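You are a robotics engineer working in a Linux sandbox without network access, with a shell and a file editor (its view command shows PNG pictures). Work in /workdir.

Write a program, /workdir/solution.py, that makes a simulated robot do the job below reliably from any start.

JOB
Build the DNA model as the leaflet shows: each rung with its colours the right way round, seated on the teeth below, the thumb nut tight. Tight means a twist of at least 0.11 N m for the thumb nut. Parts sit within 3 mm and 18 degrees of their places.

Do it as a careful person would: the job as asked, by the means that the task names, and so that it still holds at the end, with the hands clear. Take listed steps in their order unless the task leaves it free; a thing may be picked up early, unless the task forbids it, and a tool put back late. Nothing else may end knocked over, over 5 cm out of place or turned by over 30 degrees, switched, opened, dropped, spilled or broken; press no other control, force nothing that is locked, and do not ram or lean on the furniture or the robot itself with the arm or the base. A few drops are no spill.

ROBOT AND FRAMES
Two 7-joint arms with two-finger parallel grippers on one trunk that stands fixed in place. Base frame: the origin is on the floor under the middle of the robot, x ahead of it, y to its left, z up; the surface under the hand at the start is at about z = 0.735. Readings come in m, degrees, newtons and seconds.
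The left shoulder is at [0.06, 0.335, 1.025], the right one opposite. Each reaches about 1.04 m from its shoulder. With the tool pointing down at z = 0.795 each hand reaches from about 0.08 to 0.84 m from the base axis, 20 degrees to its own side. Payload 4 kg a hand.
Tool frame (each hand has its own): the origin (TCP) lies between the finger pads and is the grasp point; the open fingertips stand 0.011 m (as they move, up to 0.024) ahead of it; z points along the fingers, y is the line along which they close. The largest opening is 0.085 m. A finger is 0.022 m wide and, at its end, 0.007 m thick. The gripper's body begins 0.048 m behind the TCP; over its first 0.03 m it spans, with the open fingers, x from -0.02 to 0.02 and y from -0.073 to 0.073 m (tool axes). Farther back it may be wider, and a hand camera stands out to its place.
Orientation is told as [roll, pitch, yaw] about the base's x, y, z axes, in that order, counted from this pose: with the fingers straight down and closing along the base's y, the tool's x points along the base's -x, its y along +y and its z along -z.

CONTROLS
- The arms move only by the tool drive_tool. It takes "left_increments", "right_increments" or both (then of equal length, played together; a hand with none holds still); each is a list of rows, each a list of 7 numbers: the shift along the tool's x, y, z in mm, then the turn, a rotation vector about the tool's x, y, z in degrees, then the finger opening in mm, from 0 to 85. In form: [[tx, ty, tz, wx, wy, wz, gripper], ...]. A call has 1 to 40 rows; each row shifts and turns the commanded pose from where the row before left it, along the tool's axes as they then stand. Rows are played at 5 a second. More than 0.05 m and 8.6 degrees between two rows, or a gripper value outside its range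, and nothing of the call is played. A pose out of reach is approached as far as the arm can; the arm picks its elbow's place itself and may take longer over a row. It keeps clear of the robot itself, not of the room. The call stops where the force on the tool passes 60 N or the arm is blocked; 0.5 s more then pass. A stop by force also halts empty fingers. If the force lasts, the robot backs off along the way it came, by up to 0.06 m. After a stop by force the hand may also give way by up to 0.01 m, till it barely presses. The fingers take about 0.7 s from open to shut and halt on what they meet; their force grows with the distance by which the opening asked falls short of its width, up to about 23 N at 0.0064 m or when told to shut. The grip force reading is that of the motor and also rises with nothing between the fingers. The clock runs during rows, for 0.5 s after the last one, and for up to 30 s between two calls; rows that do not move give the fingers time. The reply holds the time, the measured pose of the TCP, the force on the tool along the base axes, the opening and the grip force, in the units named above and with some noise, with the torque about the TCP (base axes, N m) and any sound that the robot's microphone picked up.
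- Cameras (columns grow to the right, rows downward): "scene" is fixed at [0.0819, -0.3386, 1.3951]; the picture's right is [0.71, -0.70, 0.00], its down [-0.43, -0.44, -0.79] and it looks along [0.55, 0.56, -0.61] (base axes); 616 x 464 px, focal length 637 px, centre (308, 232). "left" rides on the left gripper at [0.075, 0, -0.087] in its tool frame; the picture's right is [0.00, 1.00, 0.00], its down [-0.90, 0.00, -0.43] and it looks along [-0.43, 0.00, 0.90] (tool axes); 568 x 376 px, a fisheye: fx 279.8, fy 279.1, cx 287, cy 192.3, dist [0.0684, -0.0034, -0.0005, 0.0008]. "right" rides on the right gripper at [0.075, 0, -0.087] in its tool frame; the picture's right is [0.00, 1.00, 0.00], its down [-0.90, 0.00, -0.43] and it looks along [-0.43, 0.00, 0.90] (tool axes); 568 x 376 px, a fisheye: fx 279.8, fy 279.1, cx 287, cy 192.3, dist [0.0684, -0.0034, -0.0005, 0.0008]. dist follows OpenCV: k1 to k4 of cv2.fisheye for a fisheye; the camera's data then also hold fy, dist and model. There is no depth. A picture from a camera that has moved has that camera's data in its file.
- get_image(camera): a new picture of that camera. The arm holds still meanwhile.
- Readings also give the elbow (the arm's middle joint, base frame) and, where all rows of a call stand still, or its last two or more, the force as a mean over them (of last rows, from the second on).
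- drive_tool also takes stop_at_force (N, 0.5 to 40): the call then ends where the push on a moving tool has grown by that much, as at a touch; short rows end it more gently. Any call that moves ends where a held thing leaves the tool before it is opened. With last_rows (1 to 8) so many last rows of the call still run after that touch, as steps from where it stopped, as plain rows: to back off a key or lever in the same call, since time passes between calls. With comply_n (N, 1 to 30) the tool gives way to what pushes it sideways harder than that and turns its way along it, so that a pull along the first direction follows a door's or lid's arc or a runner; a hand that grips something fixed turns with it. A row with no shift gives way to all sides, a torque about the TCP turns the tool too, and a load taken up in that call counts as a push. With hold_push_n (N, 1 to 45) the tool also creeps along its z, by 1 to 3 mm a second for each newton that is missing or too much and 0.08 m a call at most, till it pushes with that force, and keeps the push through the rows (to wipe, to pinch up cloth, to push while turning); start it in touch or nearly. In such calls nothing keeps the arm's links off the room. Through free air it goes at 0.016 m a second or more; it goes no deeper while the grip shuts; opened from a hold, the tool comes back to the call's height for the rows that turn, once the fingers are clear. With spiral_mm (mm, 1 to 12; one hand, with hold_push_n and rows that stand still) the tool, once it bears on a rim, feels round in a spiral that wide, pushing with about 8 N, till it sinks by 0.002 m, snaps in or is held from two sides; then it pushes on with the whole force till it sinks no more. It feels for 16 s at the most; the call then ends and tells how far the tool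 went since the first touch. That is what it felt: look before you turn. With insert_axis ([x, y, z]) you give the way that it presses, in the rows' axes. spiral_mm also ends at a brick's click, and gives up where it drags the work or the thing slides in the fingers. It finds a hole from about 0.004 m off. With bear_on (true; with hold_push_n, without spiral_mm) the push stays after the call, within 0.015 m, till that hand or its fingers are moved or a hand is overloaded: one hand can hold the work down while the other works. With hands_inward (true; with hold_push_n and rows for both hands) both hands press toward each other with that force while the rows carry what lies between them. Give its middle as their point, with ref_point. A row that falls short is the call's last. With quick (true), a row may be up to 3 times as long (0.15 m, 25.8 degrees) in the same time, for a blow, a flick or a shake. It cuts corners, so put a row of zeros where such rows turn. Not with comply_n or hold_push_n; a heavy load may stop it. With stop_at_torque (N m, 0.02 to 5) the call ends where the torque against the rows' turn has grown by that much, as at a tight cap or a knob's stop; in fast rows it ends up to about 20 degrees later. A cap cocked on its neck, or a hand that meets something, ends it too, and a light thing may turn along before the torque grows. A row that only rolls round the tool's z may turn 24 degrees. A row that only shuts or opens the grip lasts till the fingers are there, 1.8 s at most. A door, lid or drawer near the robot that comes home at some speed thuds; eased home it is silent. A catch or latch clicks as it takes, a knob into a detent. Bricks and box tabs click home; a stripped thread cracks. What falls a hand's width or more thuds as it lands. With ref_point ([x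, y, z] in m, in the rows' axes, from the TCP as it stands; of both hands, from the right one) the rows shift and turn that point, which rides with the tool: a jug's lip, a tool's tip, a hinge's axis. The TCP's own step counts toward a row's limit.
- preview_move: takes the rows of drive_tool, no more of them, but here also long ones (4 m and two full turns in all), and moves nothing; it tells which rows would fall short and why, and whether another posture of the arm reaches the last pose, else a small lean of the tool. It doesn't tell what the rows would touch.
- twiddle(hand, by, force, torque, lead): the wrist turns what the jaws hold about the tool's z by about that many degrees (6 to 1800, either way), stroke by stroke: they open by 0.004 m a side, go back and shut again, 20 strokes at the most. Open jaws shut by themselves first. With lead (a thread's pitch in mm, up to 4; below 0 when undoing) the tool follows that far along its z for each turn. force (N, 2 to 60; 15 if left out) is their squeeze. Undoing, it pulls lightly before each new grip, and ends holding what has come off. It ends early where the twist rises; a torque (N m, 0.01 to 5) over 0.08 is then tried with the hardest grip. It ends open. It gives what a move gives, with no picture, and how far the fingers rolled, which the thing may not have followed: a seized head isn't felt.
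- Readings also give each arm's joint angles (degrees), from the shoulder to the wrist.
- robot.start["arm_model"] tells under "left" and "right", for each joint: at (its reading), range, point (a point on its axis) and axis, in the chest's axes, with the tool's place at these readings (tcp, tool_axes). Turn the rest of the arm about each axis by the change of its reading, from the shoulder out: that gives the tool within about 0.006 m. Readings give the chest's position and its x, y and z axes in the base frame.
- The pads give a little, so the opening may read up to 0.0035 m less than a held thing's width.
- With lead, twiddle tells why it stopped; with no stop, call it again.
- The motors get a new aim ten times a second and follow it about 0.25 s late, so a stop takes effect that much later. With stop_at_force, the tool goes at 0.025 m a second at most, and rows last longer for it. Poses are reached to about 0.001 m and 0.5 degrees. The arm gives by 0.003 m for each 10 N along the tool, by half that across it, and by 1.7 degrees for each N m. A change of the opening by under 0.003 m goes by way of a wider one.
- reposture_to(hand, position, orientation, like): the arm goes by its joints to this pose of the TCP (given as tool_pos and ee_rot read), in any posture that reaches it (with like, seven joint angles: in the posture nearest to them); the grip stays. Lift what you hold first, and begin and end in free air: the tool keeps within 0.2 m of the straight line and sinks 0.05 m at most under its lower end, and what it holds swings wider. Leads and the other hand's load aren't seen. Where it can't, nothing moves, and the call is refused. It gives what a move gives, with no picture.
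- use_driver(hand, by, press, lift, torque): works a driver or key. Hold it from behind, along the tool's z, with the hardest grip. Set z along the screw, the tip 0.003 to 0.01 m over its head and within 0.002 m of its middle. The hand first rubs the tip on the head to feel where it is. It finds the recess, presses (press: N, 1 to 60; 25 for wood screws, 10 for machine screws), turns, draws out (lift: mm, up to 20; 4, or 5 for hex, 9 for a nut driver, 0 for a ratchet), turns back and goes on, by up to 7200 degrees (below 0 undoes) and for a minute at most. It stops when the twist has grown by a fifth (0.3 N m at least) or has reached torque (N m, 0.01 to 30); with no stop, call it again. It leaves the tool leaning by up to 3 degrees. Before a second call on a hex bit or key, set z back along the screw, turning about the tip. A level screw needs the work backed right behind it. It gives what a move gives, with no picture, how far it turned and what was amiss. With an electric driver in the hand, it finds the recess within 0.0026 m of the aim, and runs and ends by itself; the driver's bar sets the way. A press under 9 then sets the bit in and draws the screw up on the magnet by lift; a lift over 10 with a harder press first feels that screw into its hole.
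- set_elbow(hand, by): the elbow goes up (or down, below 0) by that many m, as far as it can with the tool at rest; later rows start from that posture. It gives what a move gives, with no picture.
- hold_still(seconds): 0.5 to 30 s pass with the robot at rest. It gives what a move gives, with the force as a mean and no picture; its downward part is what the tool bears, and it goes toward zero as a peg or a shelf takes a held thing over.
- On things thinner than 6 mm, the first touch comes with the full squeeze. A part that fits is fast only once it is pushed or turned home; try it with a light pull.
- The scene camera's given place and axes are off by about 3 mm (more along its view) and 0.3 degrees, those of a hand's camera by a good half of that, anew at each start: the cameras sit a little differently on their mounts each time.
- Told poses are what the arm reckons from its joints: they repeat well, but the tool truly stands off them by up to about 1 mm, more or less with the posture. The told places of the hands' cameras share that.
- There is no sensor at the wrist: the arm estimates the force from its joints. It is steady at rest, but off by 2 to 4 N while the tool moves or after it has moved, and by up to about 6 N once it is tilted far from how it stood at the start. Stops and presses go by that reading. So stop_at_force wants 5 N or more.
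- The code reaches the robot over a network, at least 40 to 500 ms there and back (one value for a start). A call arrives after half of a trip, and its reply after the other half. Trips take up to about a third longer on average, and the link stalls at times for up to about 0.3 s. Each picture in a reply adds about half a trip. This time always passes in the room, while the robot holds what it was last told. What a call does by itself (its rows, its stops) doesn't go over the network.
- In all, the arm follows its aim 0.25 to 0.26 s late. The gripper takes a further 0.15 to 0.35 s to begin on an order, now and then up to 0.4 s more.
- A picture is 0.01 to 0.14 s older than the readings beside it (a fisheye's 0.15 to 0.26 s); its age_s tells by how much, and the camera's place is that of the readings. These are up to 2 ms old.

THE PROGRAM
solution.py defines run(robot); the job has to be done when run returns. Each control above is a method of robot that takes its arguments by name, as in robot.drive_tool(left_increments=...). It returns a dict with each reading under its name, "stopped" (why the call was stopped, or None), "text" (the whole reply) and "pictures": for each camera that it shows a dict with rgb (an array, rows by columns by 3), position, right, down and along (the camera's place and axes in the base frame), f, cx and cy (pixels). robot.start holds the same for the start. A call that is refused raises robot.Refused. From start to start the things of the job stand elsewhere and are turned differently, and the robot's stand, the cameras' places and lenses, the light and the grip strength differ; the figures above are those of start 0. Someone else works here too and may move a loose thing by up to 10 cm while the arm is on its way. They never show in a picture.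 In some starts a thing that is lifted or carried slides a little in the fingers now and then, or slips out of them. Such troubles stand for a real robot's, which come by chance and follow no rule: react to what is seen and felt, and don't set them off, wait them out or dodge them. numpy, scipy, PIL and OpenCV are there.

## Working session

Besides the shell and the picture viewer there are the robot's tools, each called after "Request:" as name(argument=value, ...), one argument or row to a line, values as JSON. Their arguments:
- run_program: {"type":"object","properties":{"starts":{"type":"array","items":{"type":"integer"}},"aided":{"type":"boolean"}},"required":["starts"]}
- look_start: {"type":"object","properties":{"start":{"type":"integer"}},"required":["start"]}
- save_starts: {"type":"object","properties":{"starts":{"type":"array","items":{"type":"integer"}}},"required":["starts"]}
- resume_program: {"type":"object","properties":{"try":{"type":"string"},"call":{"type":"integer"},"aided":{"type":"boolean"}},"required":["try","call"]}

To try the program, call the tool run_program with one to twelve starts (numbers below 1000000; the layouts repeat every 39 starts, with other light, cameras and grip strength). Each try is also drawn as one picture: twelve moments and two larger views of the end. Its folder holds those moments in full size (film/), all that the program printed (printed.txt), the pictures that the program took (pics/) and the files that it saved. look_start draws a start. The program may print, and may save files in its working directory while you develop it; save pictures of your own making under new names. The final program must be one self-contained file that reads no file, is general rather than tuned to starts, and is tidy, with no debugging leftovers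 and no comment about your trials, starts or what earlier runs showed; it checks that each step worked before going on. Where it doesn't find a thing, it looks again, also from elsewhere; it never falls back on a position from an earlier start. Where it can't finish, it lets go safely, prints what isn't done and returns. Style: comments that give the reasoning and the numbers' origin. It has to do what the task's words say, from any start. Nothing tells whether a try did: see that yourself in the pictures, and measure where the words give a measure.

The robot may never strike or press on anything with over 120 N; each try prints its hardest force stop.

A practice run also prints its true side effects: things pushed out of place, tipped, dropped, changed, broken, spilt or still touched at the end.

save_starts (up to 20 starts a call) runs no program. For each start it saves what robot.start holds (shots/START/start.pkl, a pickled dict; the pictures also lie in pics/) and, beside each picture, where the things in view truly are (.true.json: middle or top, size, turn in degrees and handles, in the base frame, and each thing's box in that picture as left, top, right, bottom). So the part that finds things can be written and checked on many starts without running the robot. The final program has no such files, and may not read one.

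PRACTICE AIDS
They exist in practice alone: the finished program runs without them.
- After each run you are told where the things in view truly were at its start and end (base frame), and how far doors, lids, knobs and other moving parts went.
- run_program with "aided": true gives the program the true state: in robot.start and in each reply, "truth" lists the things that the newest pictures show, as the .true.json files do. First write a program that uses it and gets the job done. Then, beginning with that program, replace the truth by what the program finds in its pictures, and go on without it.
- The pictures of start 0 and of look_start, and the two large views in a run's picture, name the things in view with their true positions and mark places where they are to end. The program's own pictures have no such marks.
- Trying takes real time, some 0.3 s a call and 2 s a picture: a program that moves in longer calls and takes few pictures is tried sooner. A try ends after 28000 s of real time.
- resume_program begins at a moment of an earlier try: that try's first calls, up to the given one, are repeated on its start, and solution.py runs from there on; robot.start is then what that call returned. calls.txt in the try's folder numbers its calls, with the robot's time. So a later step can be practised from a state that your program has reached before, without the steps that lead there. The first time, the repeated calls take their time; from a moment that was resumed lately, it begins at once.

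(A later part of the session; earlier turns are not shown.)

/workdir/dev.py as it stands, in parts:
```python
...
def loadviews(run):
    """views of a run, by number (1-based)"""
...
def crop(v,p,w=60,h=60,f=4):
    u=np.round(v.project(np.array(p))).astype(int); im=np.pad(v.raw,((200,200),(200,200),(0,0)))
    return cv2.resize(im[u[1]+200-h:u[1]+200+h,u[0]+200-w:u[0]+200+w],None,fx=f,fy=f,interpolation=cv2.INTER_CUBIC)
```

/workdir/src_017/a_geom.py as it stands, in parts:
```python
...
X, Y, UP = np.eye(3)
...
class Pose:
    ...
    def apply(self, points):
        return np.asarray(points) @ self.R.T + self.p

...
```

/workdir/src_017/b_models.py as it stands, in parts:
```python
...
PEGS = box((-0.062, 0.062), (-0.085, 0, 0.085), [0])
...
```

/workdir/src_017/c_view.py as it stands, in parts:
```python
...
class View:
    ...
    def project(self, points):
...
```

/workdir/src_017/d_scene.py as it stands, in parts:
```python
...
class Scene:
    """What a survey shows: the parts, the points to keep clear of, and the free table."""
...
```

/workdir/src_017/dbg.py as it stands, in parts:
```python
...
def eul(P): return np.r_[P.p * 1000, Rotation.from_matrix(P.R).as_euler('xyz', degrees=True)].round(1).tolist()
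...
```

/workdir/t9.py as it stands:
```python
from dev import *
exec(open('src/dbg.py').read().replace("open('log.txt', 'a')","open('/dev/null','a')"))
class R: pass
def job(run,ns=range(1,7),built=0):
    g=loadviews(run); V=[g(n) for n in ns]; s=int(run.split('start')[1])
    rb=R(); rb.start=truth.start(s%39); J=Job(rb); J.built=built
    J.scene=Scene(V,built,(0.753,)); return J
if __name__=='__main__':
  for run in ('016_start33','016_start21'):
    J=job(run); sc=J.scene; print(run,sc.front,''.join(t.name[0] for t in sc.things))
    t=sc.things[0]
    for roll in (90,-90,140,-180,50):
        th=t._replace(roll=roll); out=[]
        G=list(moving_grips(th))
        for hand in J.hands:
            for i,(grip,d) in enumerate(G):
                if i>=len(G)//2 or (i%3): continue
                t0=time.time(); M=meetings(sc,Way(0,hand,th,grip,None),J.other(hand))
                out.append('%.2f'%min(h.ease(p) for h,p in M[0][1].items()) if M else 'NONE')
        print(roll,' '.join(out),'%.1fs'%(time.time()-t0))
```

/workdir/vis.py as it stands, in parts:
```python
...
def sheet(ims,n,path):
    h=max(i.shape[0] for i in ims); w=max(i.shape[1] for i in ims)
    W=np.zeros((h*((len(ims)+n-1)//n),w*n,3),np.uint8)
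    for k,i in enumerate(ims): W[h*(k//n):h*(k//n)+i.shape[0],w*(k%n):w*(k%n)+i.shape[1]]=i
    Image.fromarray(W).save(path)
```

```bash
cd /workdir; ls runs/018_start20; for r in runs/018_*; do echo == $r; grep -E "SETBACK|stopped|FERRY|repost|move stand|no route|short|twiddle|meet" $r/log.txt | cut -c1-170; cat $r/printed.txt; done
```

```text
calls.txt
film
film.png
log.txt
pics
printed.txt
solution.py
views.pkl
== runs/018_start14
 121.8 repostured [-101.8   32.4 -110.7  112.1   30.9   81.8   27.7] [297.6, -448.6, 1031.8, 179.5, 0.2, 44.8] None
 304.9 stopped left stopped in row 6 (left hand): the force on the tool changed by as much as was asked; the commanded pose now lies on the row's line, as far along as th
 307.2 stopped left stopped in row 4 (left hand): the force on the tool changed by as much as was asked; the commanded pose now lies on the row's line, as far along as th
 801.0 stopped left stopped in row 6 (left hand): the force on the tool changed by as much as was asked; the commanded pose now lies on the row's line, as far along as th
 942.7 way left FERRY 0.22 [678.5, 438.3, 752.0, -0.0, 0.2, -89.6] [-18.4, -0.0, 20.0, 180.0, -15.0, 180.0]
1130.6 repostured [-106.1   24.8 -105.1  111.4   24.7   77.1  127. ] [300.7, -451.2, 1030.1, -179.7, -0.1, 133.6] None
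1176.2 stopped left stopped in row 5 (left hand): the force on the tool changed by as much as was asked; the commanded pose now lies on the row's line, as far along as th
1178.7 stopped left stopped in row 3 (left hand): the force on the tool changed by as much as was asked; the commanded pose now lies on the row's line, as far along as th
1403.4 twiddle None 950.0 [389.2, 138.7, 967.0, 179.7, 0.4, 99.6] [-1.6, -5.0, 13.9]
1483.0 twiddle None 880.0 [388.9, 138.3, 964.7, 179.1, 0.0, 169.7] [-1.1, -3.8, 13.8]
1527.6 twiddle the twist at the wrist rose to the torque asked for 266.0 [388.0, 138.2, 956.5, -179.6, -0.4, -80.9] [-2.1, -2.8, 12.1]
1540.8 repostured [-105.    34.9  -98.5  104.1   35.1   83.2   22.4] [300.3, 550.3, 1030.2, -179.7, 0.1, -22.4] None
1558.5 repostured [-101.    31.1 -108.2  111.5   29.8   80.8  -65.5] [302.4, -448.8, 1030.7, 179.9, 0.1, -50.2] None
== runs/018_start17
  10.2 repostured [-104.    36.2  -99.4  104.    36.1   84.1  113.9] [301.8, 549.4, 1030.8, -180.0, 0.3, -115.7] None
 193.2 stopped left stopped in row 7 (left hand): the force on the tool changed by as much as was asked; the commanded pose now lies on the row's line, as far along as th
 195.6 stopped left stopped in row 4 (left hand): the force on the tool changed by as much as was asked; the commanded pose now lies on the row's line, as far along as th
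 197.9 stopped left stopped in row 5 (left hand): the force on the tool changed by as much as was asked; the commanded pose now lies on the row's line, as far along as th
 200.3 stopped left stopped in row 4 (left hand): the force on the tool changed by as much as was asked; the commanded pose now lies on the row's line, as far along as th
 292.4 stopped right stopped in row 7 (right hand): the force on the tool changed by as much as was asked; the commanded pose now lies on the row's line, as far along as 
 294.8 stopped right stopped in row 4 (right hand): the force on the tool changed by as much as was asked; the commanded pose now lies on the row's line, as far along as 
 297.3 stopped right stopped in row 5 (right hand): the force on the tool changed by as much as was asked; the commanded pose now lies on the row's line, as far along as 
 320.2 repostured [-101.8   31.  -107.2  111.4   29.1   80.3 -112.6] [300.4, -450.9, 1028.6, 179.5, 0.6, -99.0] None
 408.6 stopped left stopped in row 6 (left hand): the force on the tool changed by as much as was asked; the commanded pose now lies on the row's line, as far along as th
 513.4 stopped left stopped in row 7 (left hand): the force on the tool changed by as much as was asked; the commanded pose now lies on the row's line, as far along as th
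 515.7 stopped left stopped in row 4 (left hand): the force on the tool changed by as much as was asked; the commanded pose now lies on the row's line, as far along as th
 731.5 way right FERRY 0.8 [569.9, -74.8, 760.5, 0.0, -0.7, -90.1] [0.0, 0.0, 18.0, 180.0, 0.0, 0.0]
 815.2 move stand [682.0, 93.4, 735.0, 0.0, 0.0, 30.6] [-0.011   0.0191  0.    ]
 963.2 way left FERRY 0.75 [485.4, -76.1, 758.5, 0.0, 0.8, -89.4] [-4.6, 0.0, 20.0, 180.0, -15.0, 0.0]
1092.1 stopped left stopped in row 6 (left hand): the force on the tool changed by as much as was asked; the commanded pose now lies on the row's line, as far along as th
1094.4 stopped left stopped in row 4 (left hand): the force on the tool changed by as much as was asked; the commanded pose now lies on the row's line, as far along as th
1096.8 stopped left stopped in row 4 (left hand): the force on the tool changed by as much as was asked; the commanded pose now lies on the row's line, as far along as th
1192.8 stopped left stopped in row 6 (left hand): the force on the tool changed by as much as was asked; the commanded pose now lies on the row's line, as far along as th
1195.0 stopped left stopped in row 4 (left hand): the force on the tool changed by as much as was asked; the commanded pose now lies on the row's line, as far along as th
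1197.3 stopped left stopped in row 4 (left hand): the force on the tool changed by as much as was asked; the commanded pose now lies on the row's line, as far along as th
1199.6 stopped left stopped in row 4 (left hand): the force on the tool changed by as much as was asked; the commanded pose now lies on the row's line, as far along as th
1235.2 way left FERRY 0.2 [585.7, -180.8, 752.1, 0.0, -0.6, 155.5] [-17.5, 0.0, 20.2, 180.0, 18.0, 0.0]
1395.9 way right FERRY 0.78 [733.9, -259.0, 743.4, 0.1, 0.8, 0.0] [-5.5, -0.0, 22.5, 180.0, 18.0, 180.0]
1653.7 twiddle None 910.0 [671.9, 110.5, 964.9, 179.8, -0.1, 170.2] [-1.7, -0.8, 9.3]
1730.6 twiddle None 900.0 [671.8, 109.9, 964.1, 179.1, 0.0, 179.6] [-1.8, -1.6, 8.9]
1775.7 twiddle the twist at the wrist rose to the torque asked for 296.0 [671.8, 110.6, 964.1, -179.9, 0.1, -68.3] [-0.7, -2.8, 8.3]
1789.3 repostured [-104.2   34.5  -96.9  103.4   34.2   82.9  -22.9] [303.4, 550.3, 1029.6, 179.7, 0.2, 23.9] None
== runs/018_start19
  19.2 repostured [-105.7   26.5 -106.8  111.8   26.2   78.   124.5] [299.7, -450.2, 1030.5, -179.6, 0.1, 133.4] None
 109.2 stopped left stopped in row 6 (left hand): the force on the tool changed by as much as was asked; the commanded pose now lies on the row's line, as far along as th
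 206.4 stopped left stopped in row 6 (left hand): the force on the tool changed by as much as was asked; the commanded pose now lies on the row's line, as far along as th
 304.5 stopped left stopped in row 6 (left hand): the force on the tool changed by as much as was asked; the commanded pose now lies on the row's line, as far along as th
 594.9 stopped left stopped in row 6 (left hand): the force on the tool changed by as much as was asked; the commanded pose now lies on the row's line, as far along as th
 690.4 stopped left stopped in row 6 (left hand): the force on the tool changed by as much as was asked; the commanded pose now lies on the row's line, as far along as th
 929.0 way left FERRY 0.32 [596.4, 473.9, 752.4, -0.1, -2.0, -94.0] [28.5, 0.0, 20.2, 180.0, 18.0, 0.0]
1048.9 stopped right stopped in row 6 (right hand): the force on the tool changed by as much as was asked; the commanded pose now lies on the row's line, as far along as 
1067.6 repostured [-103.4   30.5 -108.8  112.3   29.2   80.   -99.1] [299.0, -449.6, 1029.3, -180.0, 0.1, -85.4] None
1103.3 way right FERRY 0.22 [643.1, -81.7, 752.1, 0.1, 0.4, 32.5] [-28.5, 0.0, 20.2, 180.0, 18.0, 180.0]
1272.9 way right FERRY 0.78 [731.6, -141.0, 742.0, 0.1, 1.1, 0.0] [-5.5, -0.0, 22.5, 180.0, 18.0, 180.0]
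1548.0 twiddle None 960.0 [418.6, 201.9, 966.5, 179.3, 0.3, 119.6] [-4.2, 0.4, 9.7]
1628.5 twiddle None 890.0 [419.0, 201.6, 963.4, -179.4, 0.1, -170.7] [-3.1, -1.0, 9.7]
1679.3 twiddle the twist at the wrist rose to the torque asked for 251.0 [418.0, 201.9, 956.1, 179.9, 0.2, -33.6] [-3.0, 2.6, 10.0]
1692.0 repostured [-105.4   34.7  -98.3  104.4   34.4   82.6   -2.4] [298.7, 548.3, 1028.7, 179.8, -0.3, 2.9] None
1709.1 repostured [-102.9   31.1 -109.   111.9   29.6   80.6  -87.3] [298.8, -450.2, 1030.4, -180.0, 0.2, -73.0] None
== runs/018_start2
  74.1 way right FERRY 0.79 [407.2, -105.1, 745.5, -0.0, 2.4, -121.4] [42.0, 0.0, 18.0, 180.0, 0.0, 0.0]
 114.8 meet [-4.6, 0.0, 20.0, 180.0, -15.0, 0.0] [('right', [341.5, -19.5, 1065.6, 150.0, 0.0, 160.0]), ('left', [394.2, -10.7, 1060.0, -119.1, -7.4, 146.9])]
 154.0 repostured [-105.9   26.9 -107.2  112.    26.5   77.9  124.4] [299.2, -450.3, 1030.9, -179.9, 0.2, 133.5] None
 261.3 stopped left stopped in row 6 (left hand): the force on the tool changed by as much as was asked; the commanded pose now lies on the row's line, as far along as th
 348.4 stopped left stopped in row 14 (left hand): the held thing left the tool; the commanded pose is now the measured one [383.9, 394.2, 1030.5, -179.7, 0.1, 11.6] [-1.
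 348.4 SETBACK the left arm was stopped: stopped in row 14 (left hand): the held thing left the tool; the commanded pose is now the measured one
 692.0 way left FERRY 0.54 [439.9, 469.6, 748.7, 0.1, 6.6, -129.6] [42.2, 0.0, 18.7, 180.0, -15.0, 0.0]
 720.1 meet [0.0, 0.0, 18.0, 180.0, 0.0, 0.0] [('left', [420.4, -1.9, 1066.2, 149.1, -13.0, 27.6]), ('right', [390.2, -42.0, 1050.0, -90.0, 0.0, 20.0])]
 783.6 repostured [-101.5   32.1 -108.7  111.9   30.3   81.   -30. ] [299.7, -449.7, 1028.8, -179.8, 0.3, -14.4] None
 986.5 stopped left stopped in row 6 (left hand): the force on the tool changed by as much as was asked; the commanded pose now lies on the row's line, as far along as th
 989.0 stopped left stopped in row 4 (left hand): the force on the tool changed by as much as was asked; the commanded pose now lies on the row's line, as far along as th
1032.7 way left FERRY 0.65 [689.4, 487.9, 746.5, -0.0, 2.6, -30.8] [41.2, -0.0, 18.7, 180.0, 18.0, 180.0]
1268.9 stopped left stopped in row 28 (left hand): the held thing left the tool; the commanded pose is now the measured one [384.0, 393.9, 1028.4, 180.0, -0.1, -10.2] [-1
1268.9 SETBACK the left arm was stopped: stopped in row 28 (left hand): the held thing left the tool; the commanded pose is now the measured one
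1322.0 way left FERRY 0.78 [414.1, 465.0, 745.8, 0.0, 2.6, -105.2] [42.2, 0.0, 18.7, 180.0, -15.0, 0.0]
1351.5 meet [-4.6, 0.0, 20.0, 180.0, -15.0, 0.0] [('left', [420.4, -2.2, 1066.2, 149.1, -13.0, 27.6]), ('right', [385.6, -43.2, 1060.0, -119.1, -7.4, 6.9])]
1539.9 way right FERRY 0.8 [571.8, -33.1, 760.0, -0.0, 0.1, -91.2] [0.0, 0.0, 18.0, 180.0, 0.0, 0.0]
1661.8 stopped left stopped in row 10 (left hand): the held thing left the tool; the commanded pose is now the measured one [384.0, 394.5, 1030.6, -179.9, 0.3, 58.3] [-0.
1661.8 SETBACK the left arm was stopped: stopped in row 10 (left hand): the held thing left the tool; the commanded pose is now the measured one
1728.9 meet [0.0, 0.0, 18.0, 180.0, 0.0, 0.0] [('left', [341.2, -16.3, 1066.2, -148.7, 15.5, -170.8]), ('right', [384.0, -41.2, 1059.0, -120.0, 0.0, 0.0])]
1845.0 SETBACK the fingers closed on nothing
1973.1 way left FERRY 0.12 [689.6, 309.2, 749.4, -0.0, -0.4, 89.5] [11.2, 0.0, 19.9, 180.0, 36.0, 0.0]
2012.4 stopped left stopped in row 1 (left hand): the held thing left the tool; the commanded pose is now the measured one [690.0, 345.8, 1014.1, 179.9, 36.0, 88.6] [1.2 
2012.4 SETBACK the left arm was stopped: stopped in row 1 (left hand): the held thing left the tool; the commanded pose is now the measured one
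2083.3 meet [0.0, 0.0, 18.0, 180.0, 0.0, 0.0] [('left', [341.2, -16.1, 1066.2, -148.7, 15.5, -170.8]), ('right', [384.0, -41.1, 1059.0, -120.0, 0.0, 0.0])]
2263.2 way left FERRY 0.23 [593.6, -153.6, 752.1, -0.0, 0.6, -97.2] [-28.5, 0.0, 20.2, 180.0, 18.0, 180.0]
2460.2 way right FERRY -0.01 [691.3, -164.0, 743.6, -0.4, 0.9, 0.0] [-5.5, -0.0, 22.5, 180.0, 18.0, 180.0]
2723.2 twiddle None 940.0 [572.0, 143.5, 963.9, 179.1, -0.2, 139.7] [-1.6, -4.9, 8.7]
2803.5 twiddle None 930.0 [572.0, 143.3, 962.5, 179.0, -0.4, 149.9] [-1.3, -4.7, 10.3]
2846.9 twiddle the twist at the wrist rose to the torque asked for 223.0 [572.8, 143.2, 963.5, 179.6, 0.1, -61.1] [-0.4, -3.4, 10.7]
2861.7 repostured [-104.3   34.5  -97.5  103.7   34.3   83.3   -5.9] [300.3, 548.0, 1030.5, 179.9, 0.4, 6.3] None
== runs/018_start20
   9.8 repostured [-104.5   36.3  -99.7  103.9   35.9   84.5  114.5] [299.1, 549.4, 1031.4, 179.9, 0.0, -116.1] None
  32.5 repostured [-106.4   25.2 -105.9  111.8   24.9   76.9  126.2] [301.7, -449.1, 1029.7, 180.0, 0.0, 133.3] None
  62.9 move stand [720.6, 36.5, 735.0, 0.0, 0.0, -58.0] [-0.0572  0.033   0.    ]
 279.6 stopped left stopped in row 7 (left hand): the force on the tool changed by as much as was asked; the commanded pose now lies on the row's line, as far along as th
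 372.9 stopped right stopped in row 7 (right hand): the force on the tool changed by as much as was asked; the commanded pose now lies on the row's line, as far along as 
 443.4 short [605.8, 371.0, 781.3, -178.2, 36.2, -124.6] [600.9, 369.9, 771.0, -179.9, 35.5, -125.8] [ 8.5  0.  20.1] [-16.6  59.2 -48.2 105.6  96.   69.2  40.7]
 443.4 SETBACK the left arm fell short
 522.4 stopped left stopped in row 7 (left hand): the force on the tool changed by as much as was asked; the commanded pose now lies on the row's line, as far along as th
 565.1 way left FERRY 0.72 [707.5, 411.2, 746.7, -0.1, 5.1, 46.5] [17.5, -0.0, 20.2, 180.0, 18.0, 180.0]
 828.0 way left FERRY 0.11 [788.9, 203.7, 745.2, 0.0, 1.0, 47.2] [35.5, -0.0, 17.5, 180.0, 36.0, 180.0]
 999.9 way right FERRY 0.73 [500.1, -303.8, 750.8, 0.6, 9.2, -150.5] [18.4, 0.0, 20.0, 180.0, -15.0, 0.0]
1045.5 repostured [-102.    30.7 -108.   111.6   29.    80.3  -98.4] [300.1, -448.1, 1029.6, 179.8, 0.4, -84.3] None
1126.4 stopped right stopped in row 7 (right hand): the force on the tool changed by as much as was asked; the commanded pose now lies on the row's line, as far along as 
1169.0 way right FERRY 0.8 [623.9, -127.7, 759.7, -0.0, 0.4, -90.1] [0.0, 0.0, 18.0, 180.0, 0.0, 0.0]
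1289.0 stopped right stopped in row 6 (right hand): the force on the tool changed by as much as was asked; the commanded pose now lies on the row's line, as far along as 
1330.0 way left FERRY 0.02 [486.4, 210.2, 745.7, 0.0, -1.3, -73.4] [-48.5, 0.0, 17.5, 180.0, 36.0, 180.0]
1366.3 meet [0.0, 0.0, 18.0, 180.0, 0.0, 0.0] [('left', [422.9, -48.6, 1058.8, -115.0, 17.1, 152.2]), ('right', [426.2, -102.7, 1065.6, -150.0, 0.0, -60.0])]
1513.5 short [672.2, 30.1, 985.6, -179.9, 36.3, -116.4] [682.3, 24.7, 986.2, -179.9, 36.3, -116.4] [ 1.6  3.1 -1.4] [ 40.7  72.9 -29.6   2.4  67.  111.1  86.7]
1513.5 SETBACK the left arm fell short
1541.3 repostured [-102.1   30.2 -107.1  111.3   29.    79.7 -139.9] [303.3, -451.1, 1029.5, 179.9, 0.2, -126.7] None
1577.3 way right FERRY 0.62 [729.9, -124.8, 752.4, 0.1, 4.2, -27.3] [35.5, -0.0, 17.5, 180.0, 36.0, 180.0]
1731.0 way right FERRY 0.41 [724.9, -289.5, 750.0, 0.8, 1.2, 0.0] [-7.9, 7.9, 22.2, 180.0, 36.0, 135.0]
1982.5 twiddle None 910.0 [666.0, 71.5, 966.0, 179.4, 0.1, 170.1] [-3.3, -1.2, 10.6]
2061.6 twiddle None 900.0 [666.7, 71.6, 965.4, 179.5, -0.3, -179.7] [-2.8, -1.3, 11.3]
< truncated lines 127-146 >
....8, 0.5, 10.3] None
1754.1 repostured [-102.4   30.8 -107.9  112.1   29.3   80.2 -108.5] [298.6, -450.1, 1027.6, 179.5, 0.2, -94.6] None
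== runs/018_start22
   9.2 repostured [-104.5   36.8  -99.4  103.9   35.9   84.4  114.3] [299.1, 550.8, 1029.5, -179.7, -0.4, -115.6] None
 110.7 repostured [-101.7   30.6 -107.9  111.7   29.5   80.3  -81.3] [300.8, -449.8, 1029.3, 179.7, 0.0, -66.9] None
 146.0 way left FERRY 0.8 [490.3, 307.1, 760.2, -0.0, -0.6, -89.7] [0.0, 0.0, 18.0, 180.0, 0.0, 0.0]
 269.2 stopped right stopped in row 6 (right hand): the force on the tool changed by as much as was asked; the commanded pose now lies on the row's line, as far along as 
 271.3 stopped right stopped in row 4 (right hand): the force on the tool changed by as much as was asked; the commanded pose now lies on the row's line, as far along as 
 373.1 stopped left stopped in row 6 (left hand): the force on the tool changed by as much as was asked; the commanded pose now lies on the row's line, as far along as th
 375.1 stopped left stopped in row 3 (left hand): the force on the tool changed by as much as was asked; the commanded pose now lies on the row's line, as far along as th
 633.1 stopped left stopped in row 6 (left hand): the force on the tool changed by as much as was asked; the commanded pose now lies on the row's line, as far along as th
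 635.2 stopped left stopped in row 4 (left hand): the force on the tool changed by as much as was asked; the commanded pose now lies on the row's line, as far along as th
 676.2 way left FERRY 0.72 [659.8, 498.6, 749.2, 0.1, -2.2, -57.3] [-28.5, 0.0, 20.2, 180.0, 18.0, 180.0]
 716.1 stopped left stopped in row 11 (left hand): the held thing left the tool; the commanded pose is now the measured one [384.7, 391.5, 1028.4, 179.9, -0.2, 91.2] [-0.
 716.1 SETBACK the left arm was stopped: stopped in row 11 (left hand): the held thing left the tool; the commanded pose is now the measured one
 762.9 way left FERRY 0.63 [425.2, 403.4, 744.1, 0.1, -0.3, -98.7] [42.0, -0.0, 18.0, 180.0, 0.0, 180.0]
 798.2 meet [0.0, 0.0, 18.0, 180.0, 0.0, 0.0] [('left', [416.9, 2.9, 1050.0, -90.0, 0.0, -175.0]), ('right', [390.2, -45.8, 1050.0, -90.0, 0.0, 20.0])]
1085.4 stopped left stopped in row 31 (left hand): the held thing left the tool; the commanded pose is now the measured one [392.8, 328.8, 1027.1, -176.0, 8.0, -80.7] [-0
1085.4 SETBACK the left arm was stopped: stopped in row 31 (left hand): the held thing left the tool; the commanded pose is now the measured one
1158.6 stopped left stopped in row 5 (left hand): the force on the tool changed by as much as was asked; the commanded pose now lies on the row's line, as far along as th
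1282.5 way right FERRY 0.59 [606.3, -158.4, 756.8, 0.0, -1.9, 106.4] [42.0, 0.0, 18.0, 180.0, 0.0, 0.0]
1327.5 repostured [-101.6   30.3 -108.   111.3   29.5   80.8  -87.5] [301.0, -449.1, 1032.0, 179.5, -0.3, -73.0] None
1614.3 twiddle None 940.0 [422.3, 141.1, 966.9, 179.8, 0.7, 110.6] [-0.2, -3.1, 9.6]
1691.5 twiddle None 870.0 [422.4, 140.6, 963.3, 179.3, 0.2, -179.9] [-0.4, -2.4, 9.7]
1736.1 twiddle the twist at the wrist rose to the torque asked for 290.0 [425.2, 139.8, 956.1, -179.9, 0.8, -103.5] [-1.4, -0.6, 9.2]
1749.2 repostured [-104.2   34.9  -97.7  103.9   34.6   83.5   17.8] [299.9, 548.1, 1028.6, 179.6, 0.5, -17.8] None
== runs/018_start26
  74.0 stopped left stopped in row 3 (left hand): the held thing left the tool; the commanded pose is now the measured one [487.0, 412.3, 806.2, -179.7, 35.5, -99.5] [ 0.
  74.0 SETBACK the left arm was stopped on its way up: stopped in row 3 (left hand): the held thing left the tool; the commanded pose is now the measured one
 336.0 stopped left stopped in row 8 (left hand): the held thing left the tool; the commanded pose is now the measured one [489.7, 459.5, 1015.9, 180.0, 35.5, 84.6] [-2.1
 336.0 SETBACK the left arm was stopped on its way up: stopped in row 8 (left hand): the held thing left the tool; the commanded pose is now the measured one
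 561.4 way left FERRY 0.73 [643.8, 504.9, 746.9, -0.0, -5.4, -139.0] [-18.4, -0.0, 20.0, 180.0, -15.0, 180.0]
 601.8 meet [0.0, 0.0, 18.0, 180.0, 0.0, 0.0] [('left', [341.8, -19.1, 1046.8, -80.3, 2.6, 165.2]), ('right', [384.0, -46.5, 1065.6, -150.0, 0.0, 0.0])]
 644.0 stopped right stopped in row 21 (right hand): the held thing left the tool; the commanded pose is now the measured one [377.6, 19.6, 1023.0, 179.6, 0.0, -6.5] [0.7
 644.0 SETBACK the right arm was stopped: stopped in row 21 (right hand): the held thing left the tool; the commanded pose is now the measured one
 648.4 repostured [-102.4   31.3 -108.6  112.    29.9   80.4  -76.1] [299.2, -452.0, 1029.5, 180.0, 0.0, -61.5] None
 690.0 way left FERRY 0.8 [382.3, -100.4, 745.0, 0.1, 0.5, -15.5] [0.0, 0.0, 18.0, 180.0, 0.0, 0.0]
1032.0 stopped left stopped in row 7 (left hand): the force on the tool changed by as much as was asked; the commanded pose now lies on the row's line, as far along as th
1169.7 way left FERRY 0.78 [281.5, 539.2, 744.4, 0.0, -0.4, -128.4] [-4.6, 0.0, 20.0, 180.0, -15.0, 0.0]
1212.4 stopped left stopped in row 11 (left hand): the held thing left the tool; the commanded pose is now the measured one [368.1, 136.4, 891.6, -179.7, -15.2, 60.0] [ 0
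1212.4 SETBACK the left arm was stopped: stopped in row 11 (left hand): the held thing left the tool; the commanded pose is now the measured one
1272.1 way left FERRY 0.8 [449.7, 144.1, 745.5, 0.1, -2.1, 111.3] [42.0, 0.0, 18.0, 180.0, 0.0, 0.0]
1306.2 meet [-4.6, 0.0, 20.0, 180.0, -15.0, 0.0] [('left', [361.8, 0.4, 1059.0, -120.0, -0.0, 140.0]), ('right', [381.1, -49.1, 1067.3, 149.1, -13.0, 147.6])]
1338.7 repostured [-105.5   32.7  -95.9  103.7   32.7   81.9 -133.9] [299.0, 550.7, 1029.6, -179.7, 0.0, 137.1] None
1494.3 way left FERRY 0.68 [565.9, 480.7, 751.4, 0.2, -10.5, -66.6] [-42.0, 0.0, 18.0, 180.0, 0.0, 0.0]
1600.5 way right FERRY 0.36 [626.4, -146.9, 752.7, 0.0, 2.5, 32.5] [-27.6, 0.0, 20.0, 180.0, -15.0, 0.0]
1633.2 stopped right stopped in row 27 (right hand): the held thing left the tool; the commanded pose is now the measured one [357.3, 149.0, 1010.2, 179.9, -14.0, -0.3] [
1633.2 SETBACK the right arm was stopped: stopped in row 27 (right hand): the held thing left the tool; the commanded pose is now the measured one
1756.5 way right FERRY 0.76 [707.2, -177.2, 744.6, -0.3, -0.8, 0.0] [-5.5, -0.0, 22.5, 180.0, 18.0, 180.0]
2020.0 twiddle None 920.0 [628.2, 132.0, 965.6, -179.6, 0.4, 159.5] [-4.5, -2.9, 11.0]
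2099.5 twiddle None 890.0 [628.0, 131.6, 964.9, -179.6, 0.0, -170.9] [-3.9, -2.7, 10.9]
2157.0 twiddle the twist at the wrist rose to the torque asked for 389.0 [627.3, 131.5, 962.9, 180.0, 0.7, 16.2] [-3.0, -2.6, 10.2]
2169.6 repostured [-104.9   34.3  -97.3  104.    34.4   82.4  -19.9] [301.1, 551.0, 1028.5, 180.0, -0.1, 21.0] None
2184.9 repostured [-102.2   30.8 -108.   111.7   29.4   80.3  -97.8] [299.6, -451.0, 1029.3, 179.9, 0.2, -83.8] None
== runs/018_start28
 213.6 stopped left stopped in row 6 (left hand): the force on the tool changed by as much as was asked; the commanded pose now lies on the row's line, as far along as th
 321.9 stopped right stopped in row 6 (right hand): the force on the tool changed by as much as was asked; the commanded pose now lies on the row's line, as far along as 
 347.9 repostured [-103.    30.9 -108.7  112.    29.1   79.9  -99.7] [299.3, -449.3, 1029.3, -179.7, 0.6, -85.8] None
 596.5 way left FERRY 0.73 [507.6, 394.6, 751.6, -0.3, 7.8, -177.5] [18.4, 0.0, 20.0, 180.0, -15.0, 0.0]
 876.9 way right FERRY 0.35 [512.7, -196.1, 752.4, 0.0, 0.7, 67.9] [-23.0, 3.1, 17.7, 170.0, 0.0, 0.0]
1059.3 way right FERRY 0.2 [648.1, -183.9, 752.1, 0.0, -0.6, 148.4] [-17.5, 0.0, 20.2, 180.0, 18.0, 0.0]
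1098.5 stopped right stopped in row 13 (right hand): the held thing left the tool; the commanded pose is now the measured one [405.2, 227.2, 917.4, -179.8, 18.2, -89.7] [
1098.5 SETBACK the right arm was stopped: stopped in row 13 (right hand): the held thing left the tool; the commanded pose is now the measured one
1195.2 stopped left stopped in row 5 (left hand): the force on the tool changed by as much as was asked; the commanded pose now lies on the row's line, as far along as th
1334.5 way left FERRY -0.04 [762.6, -66.5, 747.1, 0.0, 2.7, -65.1] [35.5, -0.0, 17.5, 180.0, 36.0, 180.0]
1378.0 meet [-27.6, 0.0, 20.0, 180.0, -15.0, 0.0] [('left', [398.5, -58.2, 1060.0, 119.5, 19.7, -30.8]), ('right', [461.6, -86.7, 1064.2, 134.0, -10.5, -169.3])]
1570.6 way right FERRY 0.78 [774.8, -270.4, 743.4, 0.2, 2.0, 0.0] [-5.5, -0.0, 22.5, 180.0, 18.0, 180.0]
1593.4 SETBACK the fingers closed on nothing
1629.6 way right FERRY 0.6 [816.4, -325.5, 744.3, 0.7, 1.4, 0.0] [-7.9, 7.9, 22.2, 180.0, 36.0, 135.0]
1902.5 twiddle None 950.0 [534.8, 98.3, 968.1, -179.1, 0.4, 129.8] [-2.2, -3.2, 7.4]
1984.6 twiddle None 940.0 [535.2, 98.2, 963.9, -179.8, 0.4, 139.6] [-1.7, -1.8, 7.8]
2030.1 twiddle the twist at the wrist rose to the torque asked for 233.0 [535.0, 98.3, 962.0, -179.7, 0.1, -65.6] [-2.6, -2.4, 7.0]
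2044.6 repostured [-104.7   34.5  -97.5  103.5   34.1   83.3  -12.7] [299.9, 550.0, 1030.4, 179.8, 0.4, 13.7] None
== runs/018_start33
  10.0 repostured [-104.3   36.1  -99.5  103.9   35.7   84.3  114. ] [300.2, 548.6, 1031.2, 180.0, 0.0, -115.4] None
 110.3 repostured [-101.9   30.9 -108.1  111.7   29.4   80.5  -88.7] [300.4, -449.9, 1029.9, 179.8, 0.3, -74.3] None
 283.7 SETBACK the part has slid in the fingers
 699.3 way left FERRY 0.65 [758.8, 391.5, 752.0, 0.0, -0.2, -5.0] [41.2, -0.0, 18.7, 180.0, 18.0, 180.0]
 857.8 way right FERRY 0.77 [589.9, -129.4, 758.4, 0.0, -1.1, -90.1] [5.5, 0.0, 20.2, 180.0, 18.0, 0.0]
1109.5 way left FERRY 0.21 [744.7, 221.1, 758.1, -0.0, -1.3, -95.5] [0.0, -3.1, 17.7, -170.0, 0.0, 0.0]
1221.6 stopped left stopped in row 6 (left hand): the force on the tool changed by as much as was asked; the commanded pose now lies on the row's line, as far along as th
1313.0 repostured [-103.2   31.  -108.8  112.2   29.1   79.9 -109.9] [298.2, -449.1, 1028.9, -179.9, 0.6, -96.0] None
1347.5 way right FERRY 0.53 [823.1, -320.3, 745.6, 0.7, 0.9, 0.0] [-5.5, -0.0, 22.5, 180.0, 18.0, 180.0]
1595.6 twiddle None 940.0 [549.8, 39.6, 965.9, 179.9, 0.4, 139.6] [-4.0, -1.5, 9.1]
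1674.6 twiddle None 900.0 [550.3, 39.6, 962.6, 179.9, 0.1, 180.0] [-4.0, -0.5, 9.2]
1716.1 twiddle the twist at the wrist rose to the torque asked for 223.0 [551.8, 39.2, 963.1, -179.4, -1.0, -67.9] [-2.2, 1.8, 6.1]
1729.6 repostured [-104.    34.5  -96.8  103.8   34.5   82.6  -14.6] [303.4, 550.8, 1027.9, 180.0, 0.1, 15.2] None
== runs/018_start36
  53.6 move stand [709.6, 71.0, 735.0, 0.0, 0.0, -17.8] [-0.0381  0.022   0.    ]
 308.2 stopped left stopped in row 7 (left hand): the force on the tool changed by as much as was asked; the commanded pose now lies on the row's line, as far along as th
 524.2 stopped right stopped in row 8 (right hand): the force on the tool changed by as much as was asked; the commanded pose now lies on the row's line, as far along as 
 550.5 repostured [-101.5   30.5 -107.4  111.    29.2   80.5 -111.3] [303.4, -451.1, 1031.5, 179.8, 0.2, -97.5] None
 655.2 stopped left stopped in row 6 (left hand): the force on the tool changed by as much as was asked; the commanded pose now lies on the row's line, as far along as th
 712.1 way right FERRY 0.74 [624.8, -204.3, 757.8, -0.0, -0.8, -89.9] [5.5, 0.0, 20.2, 180.0, 18.0, 0.0]
 871.8 stopped left stopped in row 6 (left hand): the force on the tool changed by as much as was asked; the commanded pose now lies on the row's line, as far along as th
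 974.1 stopped left stopped in row 7 (left hand): the force on the tool changed by as much as was asked; the commanded pose now lies on the row's line, as far along as th
1135.9 way right FERRY 0.73 [624.6, -79.4, 757.6, 0.0, 0.3, -89.7] [5.5, 0.0, 20.2, 180.0, 18.0, 0.0]
1369.3 way left FERRY 0.38 [709.9, 259.2, 760.1, -0.0, -0.2, -90.1] [-0.0, -3.1, 17.7, 170.0, 0.0, 180.0]
1556.8 way right FERRY 0.31 [709.2, -78.7, 758.4, 0.0, 0.4, -89.7] [11.2, 0.0, 19.9, 180.0, 36.0, 0.0]
1760.6 way right FERRY 0.78 [708.5, -203.6, 757.1, 0.3, 1.2, 0.0] [-5.5, -0.0, 22.5, 180.0, 18.0, 180.0]
2050.2 twiddle None 910.0 [672.5, 95.1, 965.7, -179.6, 0.0, 169.8] [0.2, 1.2, 4.6]
2132.8 twiddle None 900.0 [672.7, 95.0, 963.1, -179.5, 0.5, 179.7] [0.6, 1.2, 4.4]
2181.1 twiddle the twist at the wrist rose to the torque asked for 245.0 [672.2, 94.8, 964.6, 179.9, 0.3, -24.2] [-1.2, 0.3, 4.7]
2196.9 repostured [-104.9   34.1  -97.1  103.5   33.9   82.9  -22.5] [300.3, 551.0, 1030.7, 179.8, 0.2, 24.0] None
== runs/018_start4
  10.9 repostured [-104.6   36.8  -99.3  104.2   36.    83.9  114.4] [299.4, 551.0, 1027.4, -179.7, -0.3, -115.6] None
 116.0 stopped right stopped in row 6 (right hand): the force on the tool changed by as much as was asked; the commanded pose now lies on the row's line, as far along as 
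 146.2 repostured [-100.6   33.2 -109.6  111.6   31.3   82.1   50.9] [300.9, -450.1, 1030.8, 180.0, 0.0, 68.1] None
 238.4 stopped left stopped in row 6 (left hand): the force on the tool changed by as much as was asked; the commanded pose now lies on the row's line, as far along as th
 469.9 stopped left stopped in row 5 (left hand): the force on the tool changed by as much as was asked; the commanded pose now lies on the row's line, as far along as th
 524.9 way left FERRY 0.8 [488.3, 307.2, 760.0, 0.0, -1.5, -90.5] [0.0, 0.0, 18.0, 180.0, 0.0, 0.0]
 902.5 stopped left stopped in row 6 (left hand): the force on the tool changed by as much as was asked; the commanded pose now lies on the row's line, as far along as th
1064.4 way left FERRY 0.68 [459.0, -21.7, 748.5, 0.0, 5.0, -143.3] [42.0, 0.0, 18.0, 180.0, 0.0, 0.0]
1249.3 stopped right stopped in row 6 (right hand): the force on the tool changed by as much as was asked; the commanded pose now lies on the row's line, as far along as 
1252.2 stopped right stopped in row 4 (right hand): the force on the tool changed by as much as was asked; the commanded pose now lies on the row's line, as far along as 
1273.5 repostured [-103.1   30.9 -108.7  112.    29.1   80.2 -117.2] [298.6, -449.3, 1030.0, 179.9, 0.4, -103.4] None
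1320.0 way left FERRY 0.47 [676.8, 445.7, 753.5, 0.0, -2.3, 149.5] [-42.2, 0.0, 18.7, 180.0, -15.0, 180.0]
1518.3 way right FERRY 0.68 [503.4, -216.9, 751.4, -0.0, 9.6, -66.1] [42.0, 0.0, 18.0, 180.0, 0.0, 0.0]
1715.6 way right FERRY 0.78 [672.1, -156.0, 759.4, 0.4, 1.1, 0.0] [-3.9, 3.9, 22.5, 180.0, 18.0, 135.0]
2005.6 twiddle None 950.0 [485.4, 160.6, 966.5, 179.8, -0.4, 129.1] [-1.0, -1.7, 7.5]
2087.8 twiddle None 890.0 [486.1, 160.9, 963.7, 179.5, -0.6, -169.9] [1.1, -2.6, 7.7]
2134.5 twiddle the twist at the wrist rose to the torque asked for 260.0 [485.6, 161.3, 960.5, 180.0, 0.2, -31.2] [1.3, -1.0, 6.4]
2149.9 repostured [-104.7   34.4  -97.3  103.6   34.2   83.   -10.4] [300.7, 549.8, 1030.1, 179.7, 0.1, 11.4] None
```

```bash
cd /workdir && cat leaf.py; ls v | head -50
```

```text
from vis import *
f=sorted(glob.glob('runs/005_start0/pics/*left.png'))[1:11]
D=[load(p) for p in f]
o=np.array([0.89,0.452,0.737]); u=np.array([-0.14,-0.99,0]); v=np.array([0.1454,-0.021,0.263]); v/=np.linalg.norm(v)
n=np.cross(u,v)
res=0.0002
out=np.zeros((int(0.3/res),int(0.43/res),3),np.uint8); best=np.full(out.shape[:2],9.)
a,b=np.meshgrid(np.arange(out.shape[1])*res,np.arange(out.shape[0])*res)
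rows=[]
for j,vv in enumerate((0.215,0.135,0.053)):
    for i in range(5):
        c=o+u*(0.048+0.0825*i)+v*vv
        sc=[np.linalg.norm(c-d['position'])+ (1 if project(d,c+v*0.03)[1]>235 and not 200<project(d,c)[0]<370 else 0)+(1 if project(d,c-v*0.04)[1]<0 else 0) for d in D]
        d=D[int(np.argmin(sc))]
        w=warp(d,c-u*0.043+v*0.043,u,-v,0.086,0.086,0.00022).astype(float)
        rows.append(np.clip(w*1.5,0,255).astype(np.uint8))
sheet(rows,5,'v/a.png')
a.png
b.png
room2.png
room26.png
```

View /workdir/runs/018_start26/film.png

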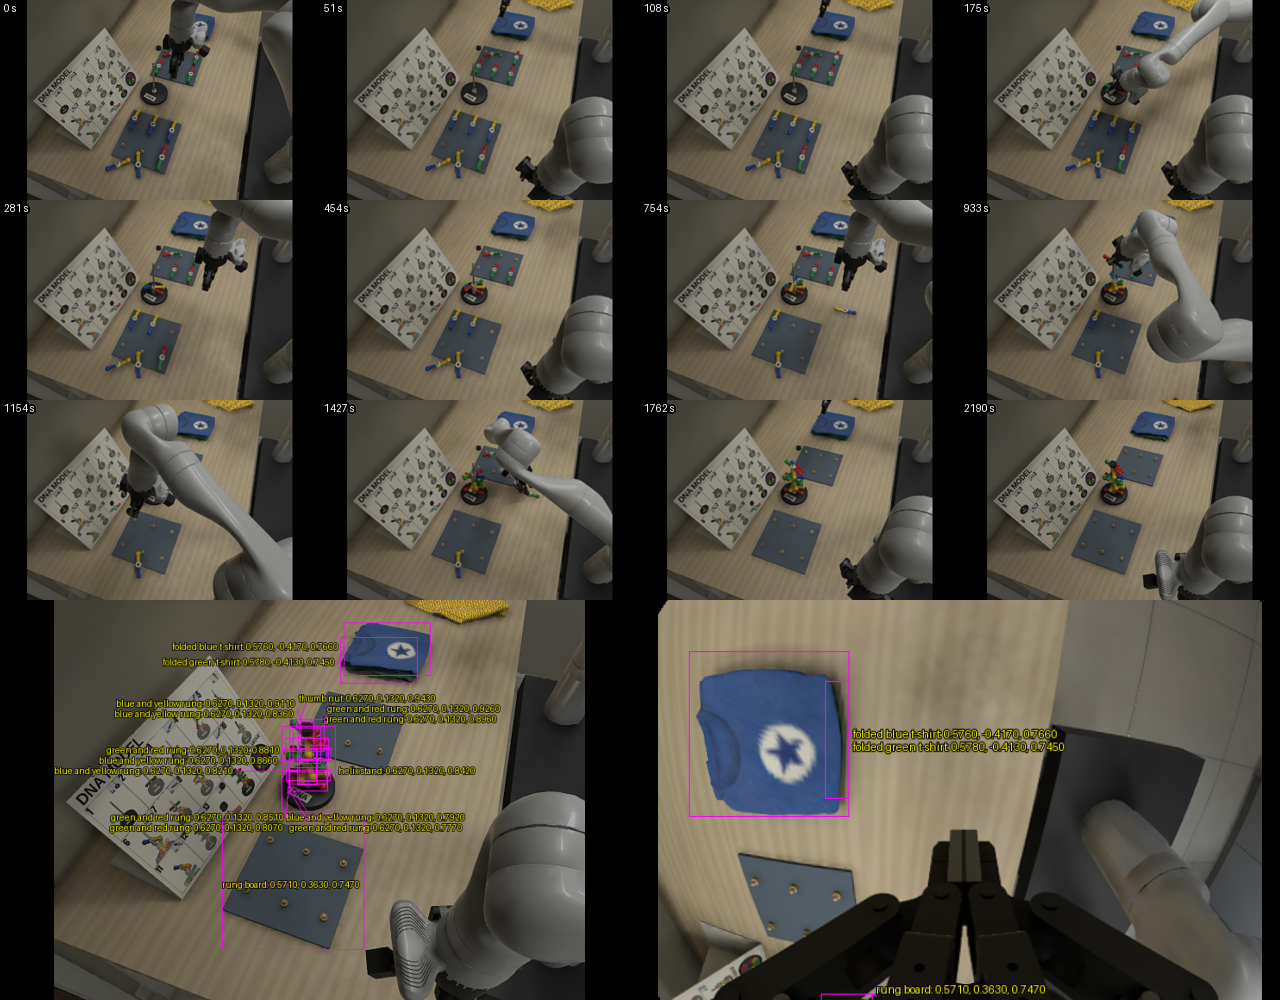

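```bash
cd /workdir && for r in 018_start20 018_start21; do echo == $r; grep -E "SETBACK|left the tool|FERRY|move stand|no route|short|twiddle|meet" runs/$r/log.txt | cut -c1-150 | tail -12; done; grep -B8 -A3 "short" runs/018_start20/log.txt | grep -v park | cut -c1-200
```

```text
== 018_start20
 999.9 way right FERRY 0.73 [500.1, -303.8, 750.8, 0.6, 9.2, -150.5] [18.4, 0.0, 20.0, 180.0, -15.0, 0.0]
1169.0 way right FERRY 0.8 [623.9, -127.7, 759.7, -0.0, 0.4, -90.1] [0.0, 0.0, 18.0, 180.0, 0.0, 0.0]
1330.0 way left FERRY 0.02 [486.4, 210.2, 745.7, 0.0, -1.3, -73.4] [-48.5, 0.0, 17.5, 180.0, 36.0, 180.0]
1366.3 meet [0.0, 0.0, 18.0, 180.0, 0.0, 0.0] [('left', [422.9, -48.6, 1058.8, -115.0, 17.1, 152.2]), ('right', [426.2, -102.7, 1065.6, -150.0, 0.0, -
1513.5 short [672.2, 30.1, 985.6, -179.9, 36.3, -116.4] [682.3, 24.7, 986.2, -179.9, 36.3, -116.4] [ 1.6  3.1 -1.4] [ 40.7  72.9 -29.6   2.4  67.  111
1513.5 SETBACK the left arm fell short
1577.3 way right FERRY 0.62 [729.9, -124.8, 752.4, 0.1, 4.2, -27.3] [35.5, -0.0, 17.5, 180.0, 36.0, 180.0]
1731.0 way right FERRY 0.41 [724.9, -289.5, 750.0, 0.8, 1.2, 0.0] [-7.9, 7.9, 22.2, 180.0, 36.0, 135.0]
1982.5 twiddle None 910.0 [666.0, 71.5, 966.0, 179.4, 0.1, 170.1] [-3.3, -1.2, 10.6]
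2061.6 twiddle None 900.0 [666.7, 71.6, 965.4, 179.5, -0.3, -179.7] [-2.8, -1.3, 11.3]
2106.6 twiddle the twist at the wrist rose to the torque asked for 296.0 [666.4, 71.5, 963.1, 179.8, -0.1, -72.4] [-2.1, -0.5, 11.3]
2162.3 move stand [664.8, 71.9, 735.0, 0.0, 0.0, -58.8] [ 0.0308 -0.0184  0.    ]
== 018_start21
  54.1 move stand [478.2, 252.2, 735.0, 0.0, 0.0, 156.5] [-0.0191 -0.011   0.    ]
 174.4 SETBACK the part slipped
 682.2 way left FERRY 0.66 [656.1, 613.3, 744.5, -0.1, -1.4, -159.4] [-42.2, 0.0, 18.7, 180.0, -15.0, 180.0]
 717.7 meet [4.6, -0.0, 20.0, 180.0, -15.0, 180.0] [('left', [341.8, 88.4, 1054.8, -104.5, -3.8, 165.5]), ('right', [388.6, 65.2, 1069.3, 164.5, -14.5
1179.1 way left FERRY 0.66 [460.4, 543.9, 751.7, -0.6, 10.4, -179.0] [42.2, 0.0, 18.7, 180.0, -15.0, 0.0]
1339.2 way right FERRY 0.66 [708.9, -75.8, 742.3, 0.9, -0.9, -0.1] [-5.5, -0.0, 22.5, 180.0, 18.0, 180.0]
1596.3 twiddle None 950.0 [459.8, 238.8, 966.1, 179.4, -0.1, 130.2] [-4.3, -2.5, 7.8]
1674.0 twiddle None 880.0 [459.7, 238.8, 964.0, 179.0, 0.1, -159.2] [-4.8, -3.5, 8.3]
1727.1 twiddle the twist at the wrist rose to the torque asked for 353.0 [460.4, 240.1, 960.8, 180.0, 0.2, -18.0] [-4.8, -1.6, 6.7]
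 389.4 === step 3 round 0 cpu 35
 419.8 survey 50 [664.8, 71.8, 735.0, 0.0, 0.0, -59.0] yryryrryn
 419.8 way left direct 0.51 [605.2, 378.9, 754.8, 0.0, -2.6, -117.8] [11.1, -1.6, 18.9, 180.0, 36.0, -8.0]
 438.3 examine 52 yellow [607.4, 378.9, 751.8, 0.0, -0.5, -117.9] 0 0.82 [ 2.2 -0.1 -3. ] TRUE blue and  d=[0.4, -0.1, -1.2] yaw -118.0 tilt 0
 438.3 grip True [11.1, -1.6, 18.9, 180.0, 36.0, -8.0]
 443.4 short [605.8, 371.0, 781.3, -178.2, 36.2, -124.6] [600.9, 369.9, 771.0, -179.9, 35.5, -125.8] [ 8.5  0.  20.1] [-16.6  59.2 -48.2 105.6  96.   69.2  40.7]
 443.4 SETBACK the left arm fell short
 450.1 === step 3 round 1 cpu 42
--
1477.9 examine 175 yellow [425.1, 49.7, 743.3, 0.0, -0.2, 61.5] 0 0.83 [ 3.5  1.4 -2.7] TRUE blue and  d=[1.1, 0.7, -1.7] yaw 61.0 tilt 0
1477.9 grip True [11.1, -1.6, 18.9, 180.0, 36.0, -8.0]
1483.7 closed 0.0216 29.4 [ 0.7 -0.1  1.8]
1498.5 in hand 177 [0.5, 0.0, 0.2, 0.0, -0.1, -0.4] 0.84 TRUE blue and  d=[0.7, -0.5, 0.5] yaw -109.0 tilt 0
1498.5 rod 177 [666.3, 70.6, 734.4, 0.0, -0.1, -56.0] 0.7 [666.   70.8 947.9] 0.93
1503.6 poke [0. 0. 0.] [-0.1  0.1 -8.1] [ 0.1  0.6 -2.6]
1507.3 seated [-0.2  0.1  0.4] [ 1.3  0.6 -1.1]
1513.5 short [672.2, 30.1, 985.6, -179.9, 36.3, -116.4] [682.3, 24.7, 986.2, -179.9, 36.3, -116.4] [ 1.6  3.1 -1.4] [ 40.7  72.9 -29.6   2.4  67.  111.1  86.7]
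1513.5 SETBACK the left arm fell short
1519.9 === step 9 round 2 cpu 124
1534.3 top 0.81 1
```

```bash
cd /workdir && grep -A14 "^ 443.4 SETBACK" runs/018_start20/log.txt | grep -v park | cut -c1-200; python - <<'E'
from t9 import *
g=loadviews('018_start20'); V=[g(n) for n in range(45,51)]
sc=Scene(V,3,(0.753,)); print([eul(b) for b in sc.boards])
for n in (51,52,53,54,55):
    print(n,[(t['name'][:10],t['centre'],t['yaw']) for t in g(n).truth if 'board' in t['name'] or np.linalg.norm(np.array(t['centre'][:2])-(0.607,0.379))<0.11])
ims=[]
for n in (51,52):
    v=g(n); p=np.array([0.607,0.379,0.75]); im=crop(v,p,90,70,3); u=np.round(v.project(p))
    for b in sc.boards:
        for q in b.apply(PEGS+0.025*UP):
            w=(v.project(q)-u+(90,70))*3; cv2.circle(im,(int(w[0]),int(w[1])),4,(255,0,255),1)
    ims.append(im)
sheet(ims,2,'v/a.png')
E
```

```text
 443.4 SETBACK the left arm fell short
 450.1 === step 3 round 1 cpu 42
 476.2 survey 58 [664.9, 71.5, 735.0, 0.0, 0.0, -58.7] yyrrrryyn
 476.2 way left direct 0.36 [588.4, 318.2, 753.0, -0.0, -2.5, -114.2] [11.1, -1.6, 18.9, 180.0, 36.0, -8.0]
 495.1 examine 60 yellow [589.9, 317.6, 752.0, -0.0, -0.6, -114.3] 0 0.8 [ 1.6 -0.7 -1. ] TRUE blue and  d=[0.9, -0.4, -1.0] yaw -114.0 tilt 0
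 495.1 grip True [11.1, -1.6, 18.9, 180.0, 36.0, -8.0]
 501.0 closed 0.0216 28.3 [ 0.8  0.2 -2.6]
 514.7 in hand 62 [1.4, -0.1, 0.0, -0.0, 0.0, -0.2] 0.85 TRUE blue and  d=[-0.0, -0.7, 0.2] yaw -136.0 tilt 0
 514.7 rod 62 [666.2, 70.6, 734.5, -0.1, -0.2, -59.1] 0.9 [666.1  71.3 947.9] 0.94
 520.4 poke [0. 0. 0.] [-0.1  0.1 -6.1] [0.6 1.1 0.5]
 522.4 stopped left stopped in row 7 (left hand): the force on the tool changed by as much as was asked; the commanded pose now lies on the row's line, as far along as the tool got [657.8, 65.5, 956.1
 522.4 catch [657.8, 65.5, 956.1, -179.8, 36.2, -143.5] [ 0.7 -0.2 -0.2]
[[622.0, -190.0, 735.0, 0.0, 0.0, 90.0], [622.0, 269.0, 735.0, 0.0, 0.0, 90.0]]
51 [('blue and y', [0.709, 0.411, 0.748], 46.0), ('blue and y', [0.607, 0.379, 0.753], -118.0), ('rung board', [0.625, 0.27, 0.747], -90.0)]
52 [('blue and y', [0.709, 0.411, 0.748], 46.0), ('blue and y', [0.607, 0.379, 0.753], -118.0), ('rung board', [0.625, 0.27, 0.747], -90.0)]
53 [('blue and y', [0.709, 0.411, 0.748], 46.0), ('blue and y', [0.589, 0.318, 0.753], -114.0), ('rung board', [0.624, 0.27, 0.747], -90.0)]
54 [('blue and y', [0.709, 0.411, 0.748], 46.0), ('blue and y', [0.589, 0.318, 0.753], -114.0)]
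55 [('blue and y', [0.709, 0.411, 0.748], 46.0), ('blue and y', [0.589, 0.318, 0.753], -114.0), ('rung board', [0.624, 0.27, 0.747], -90.0)]
```

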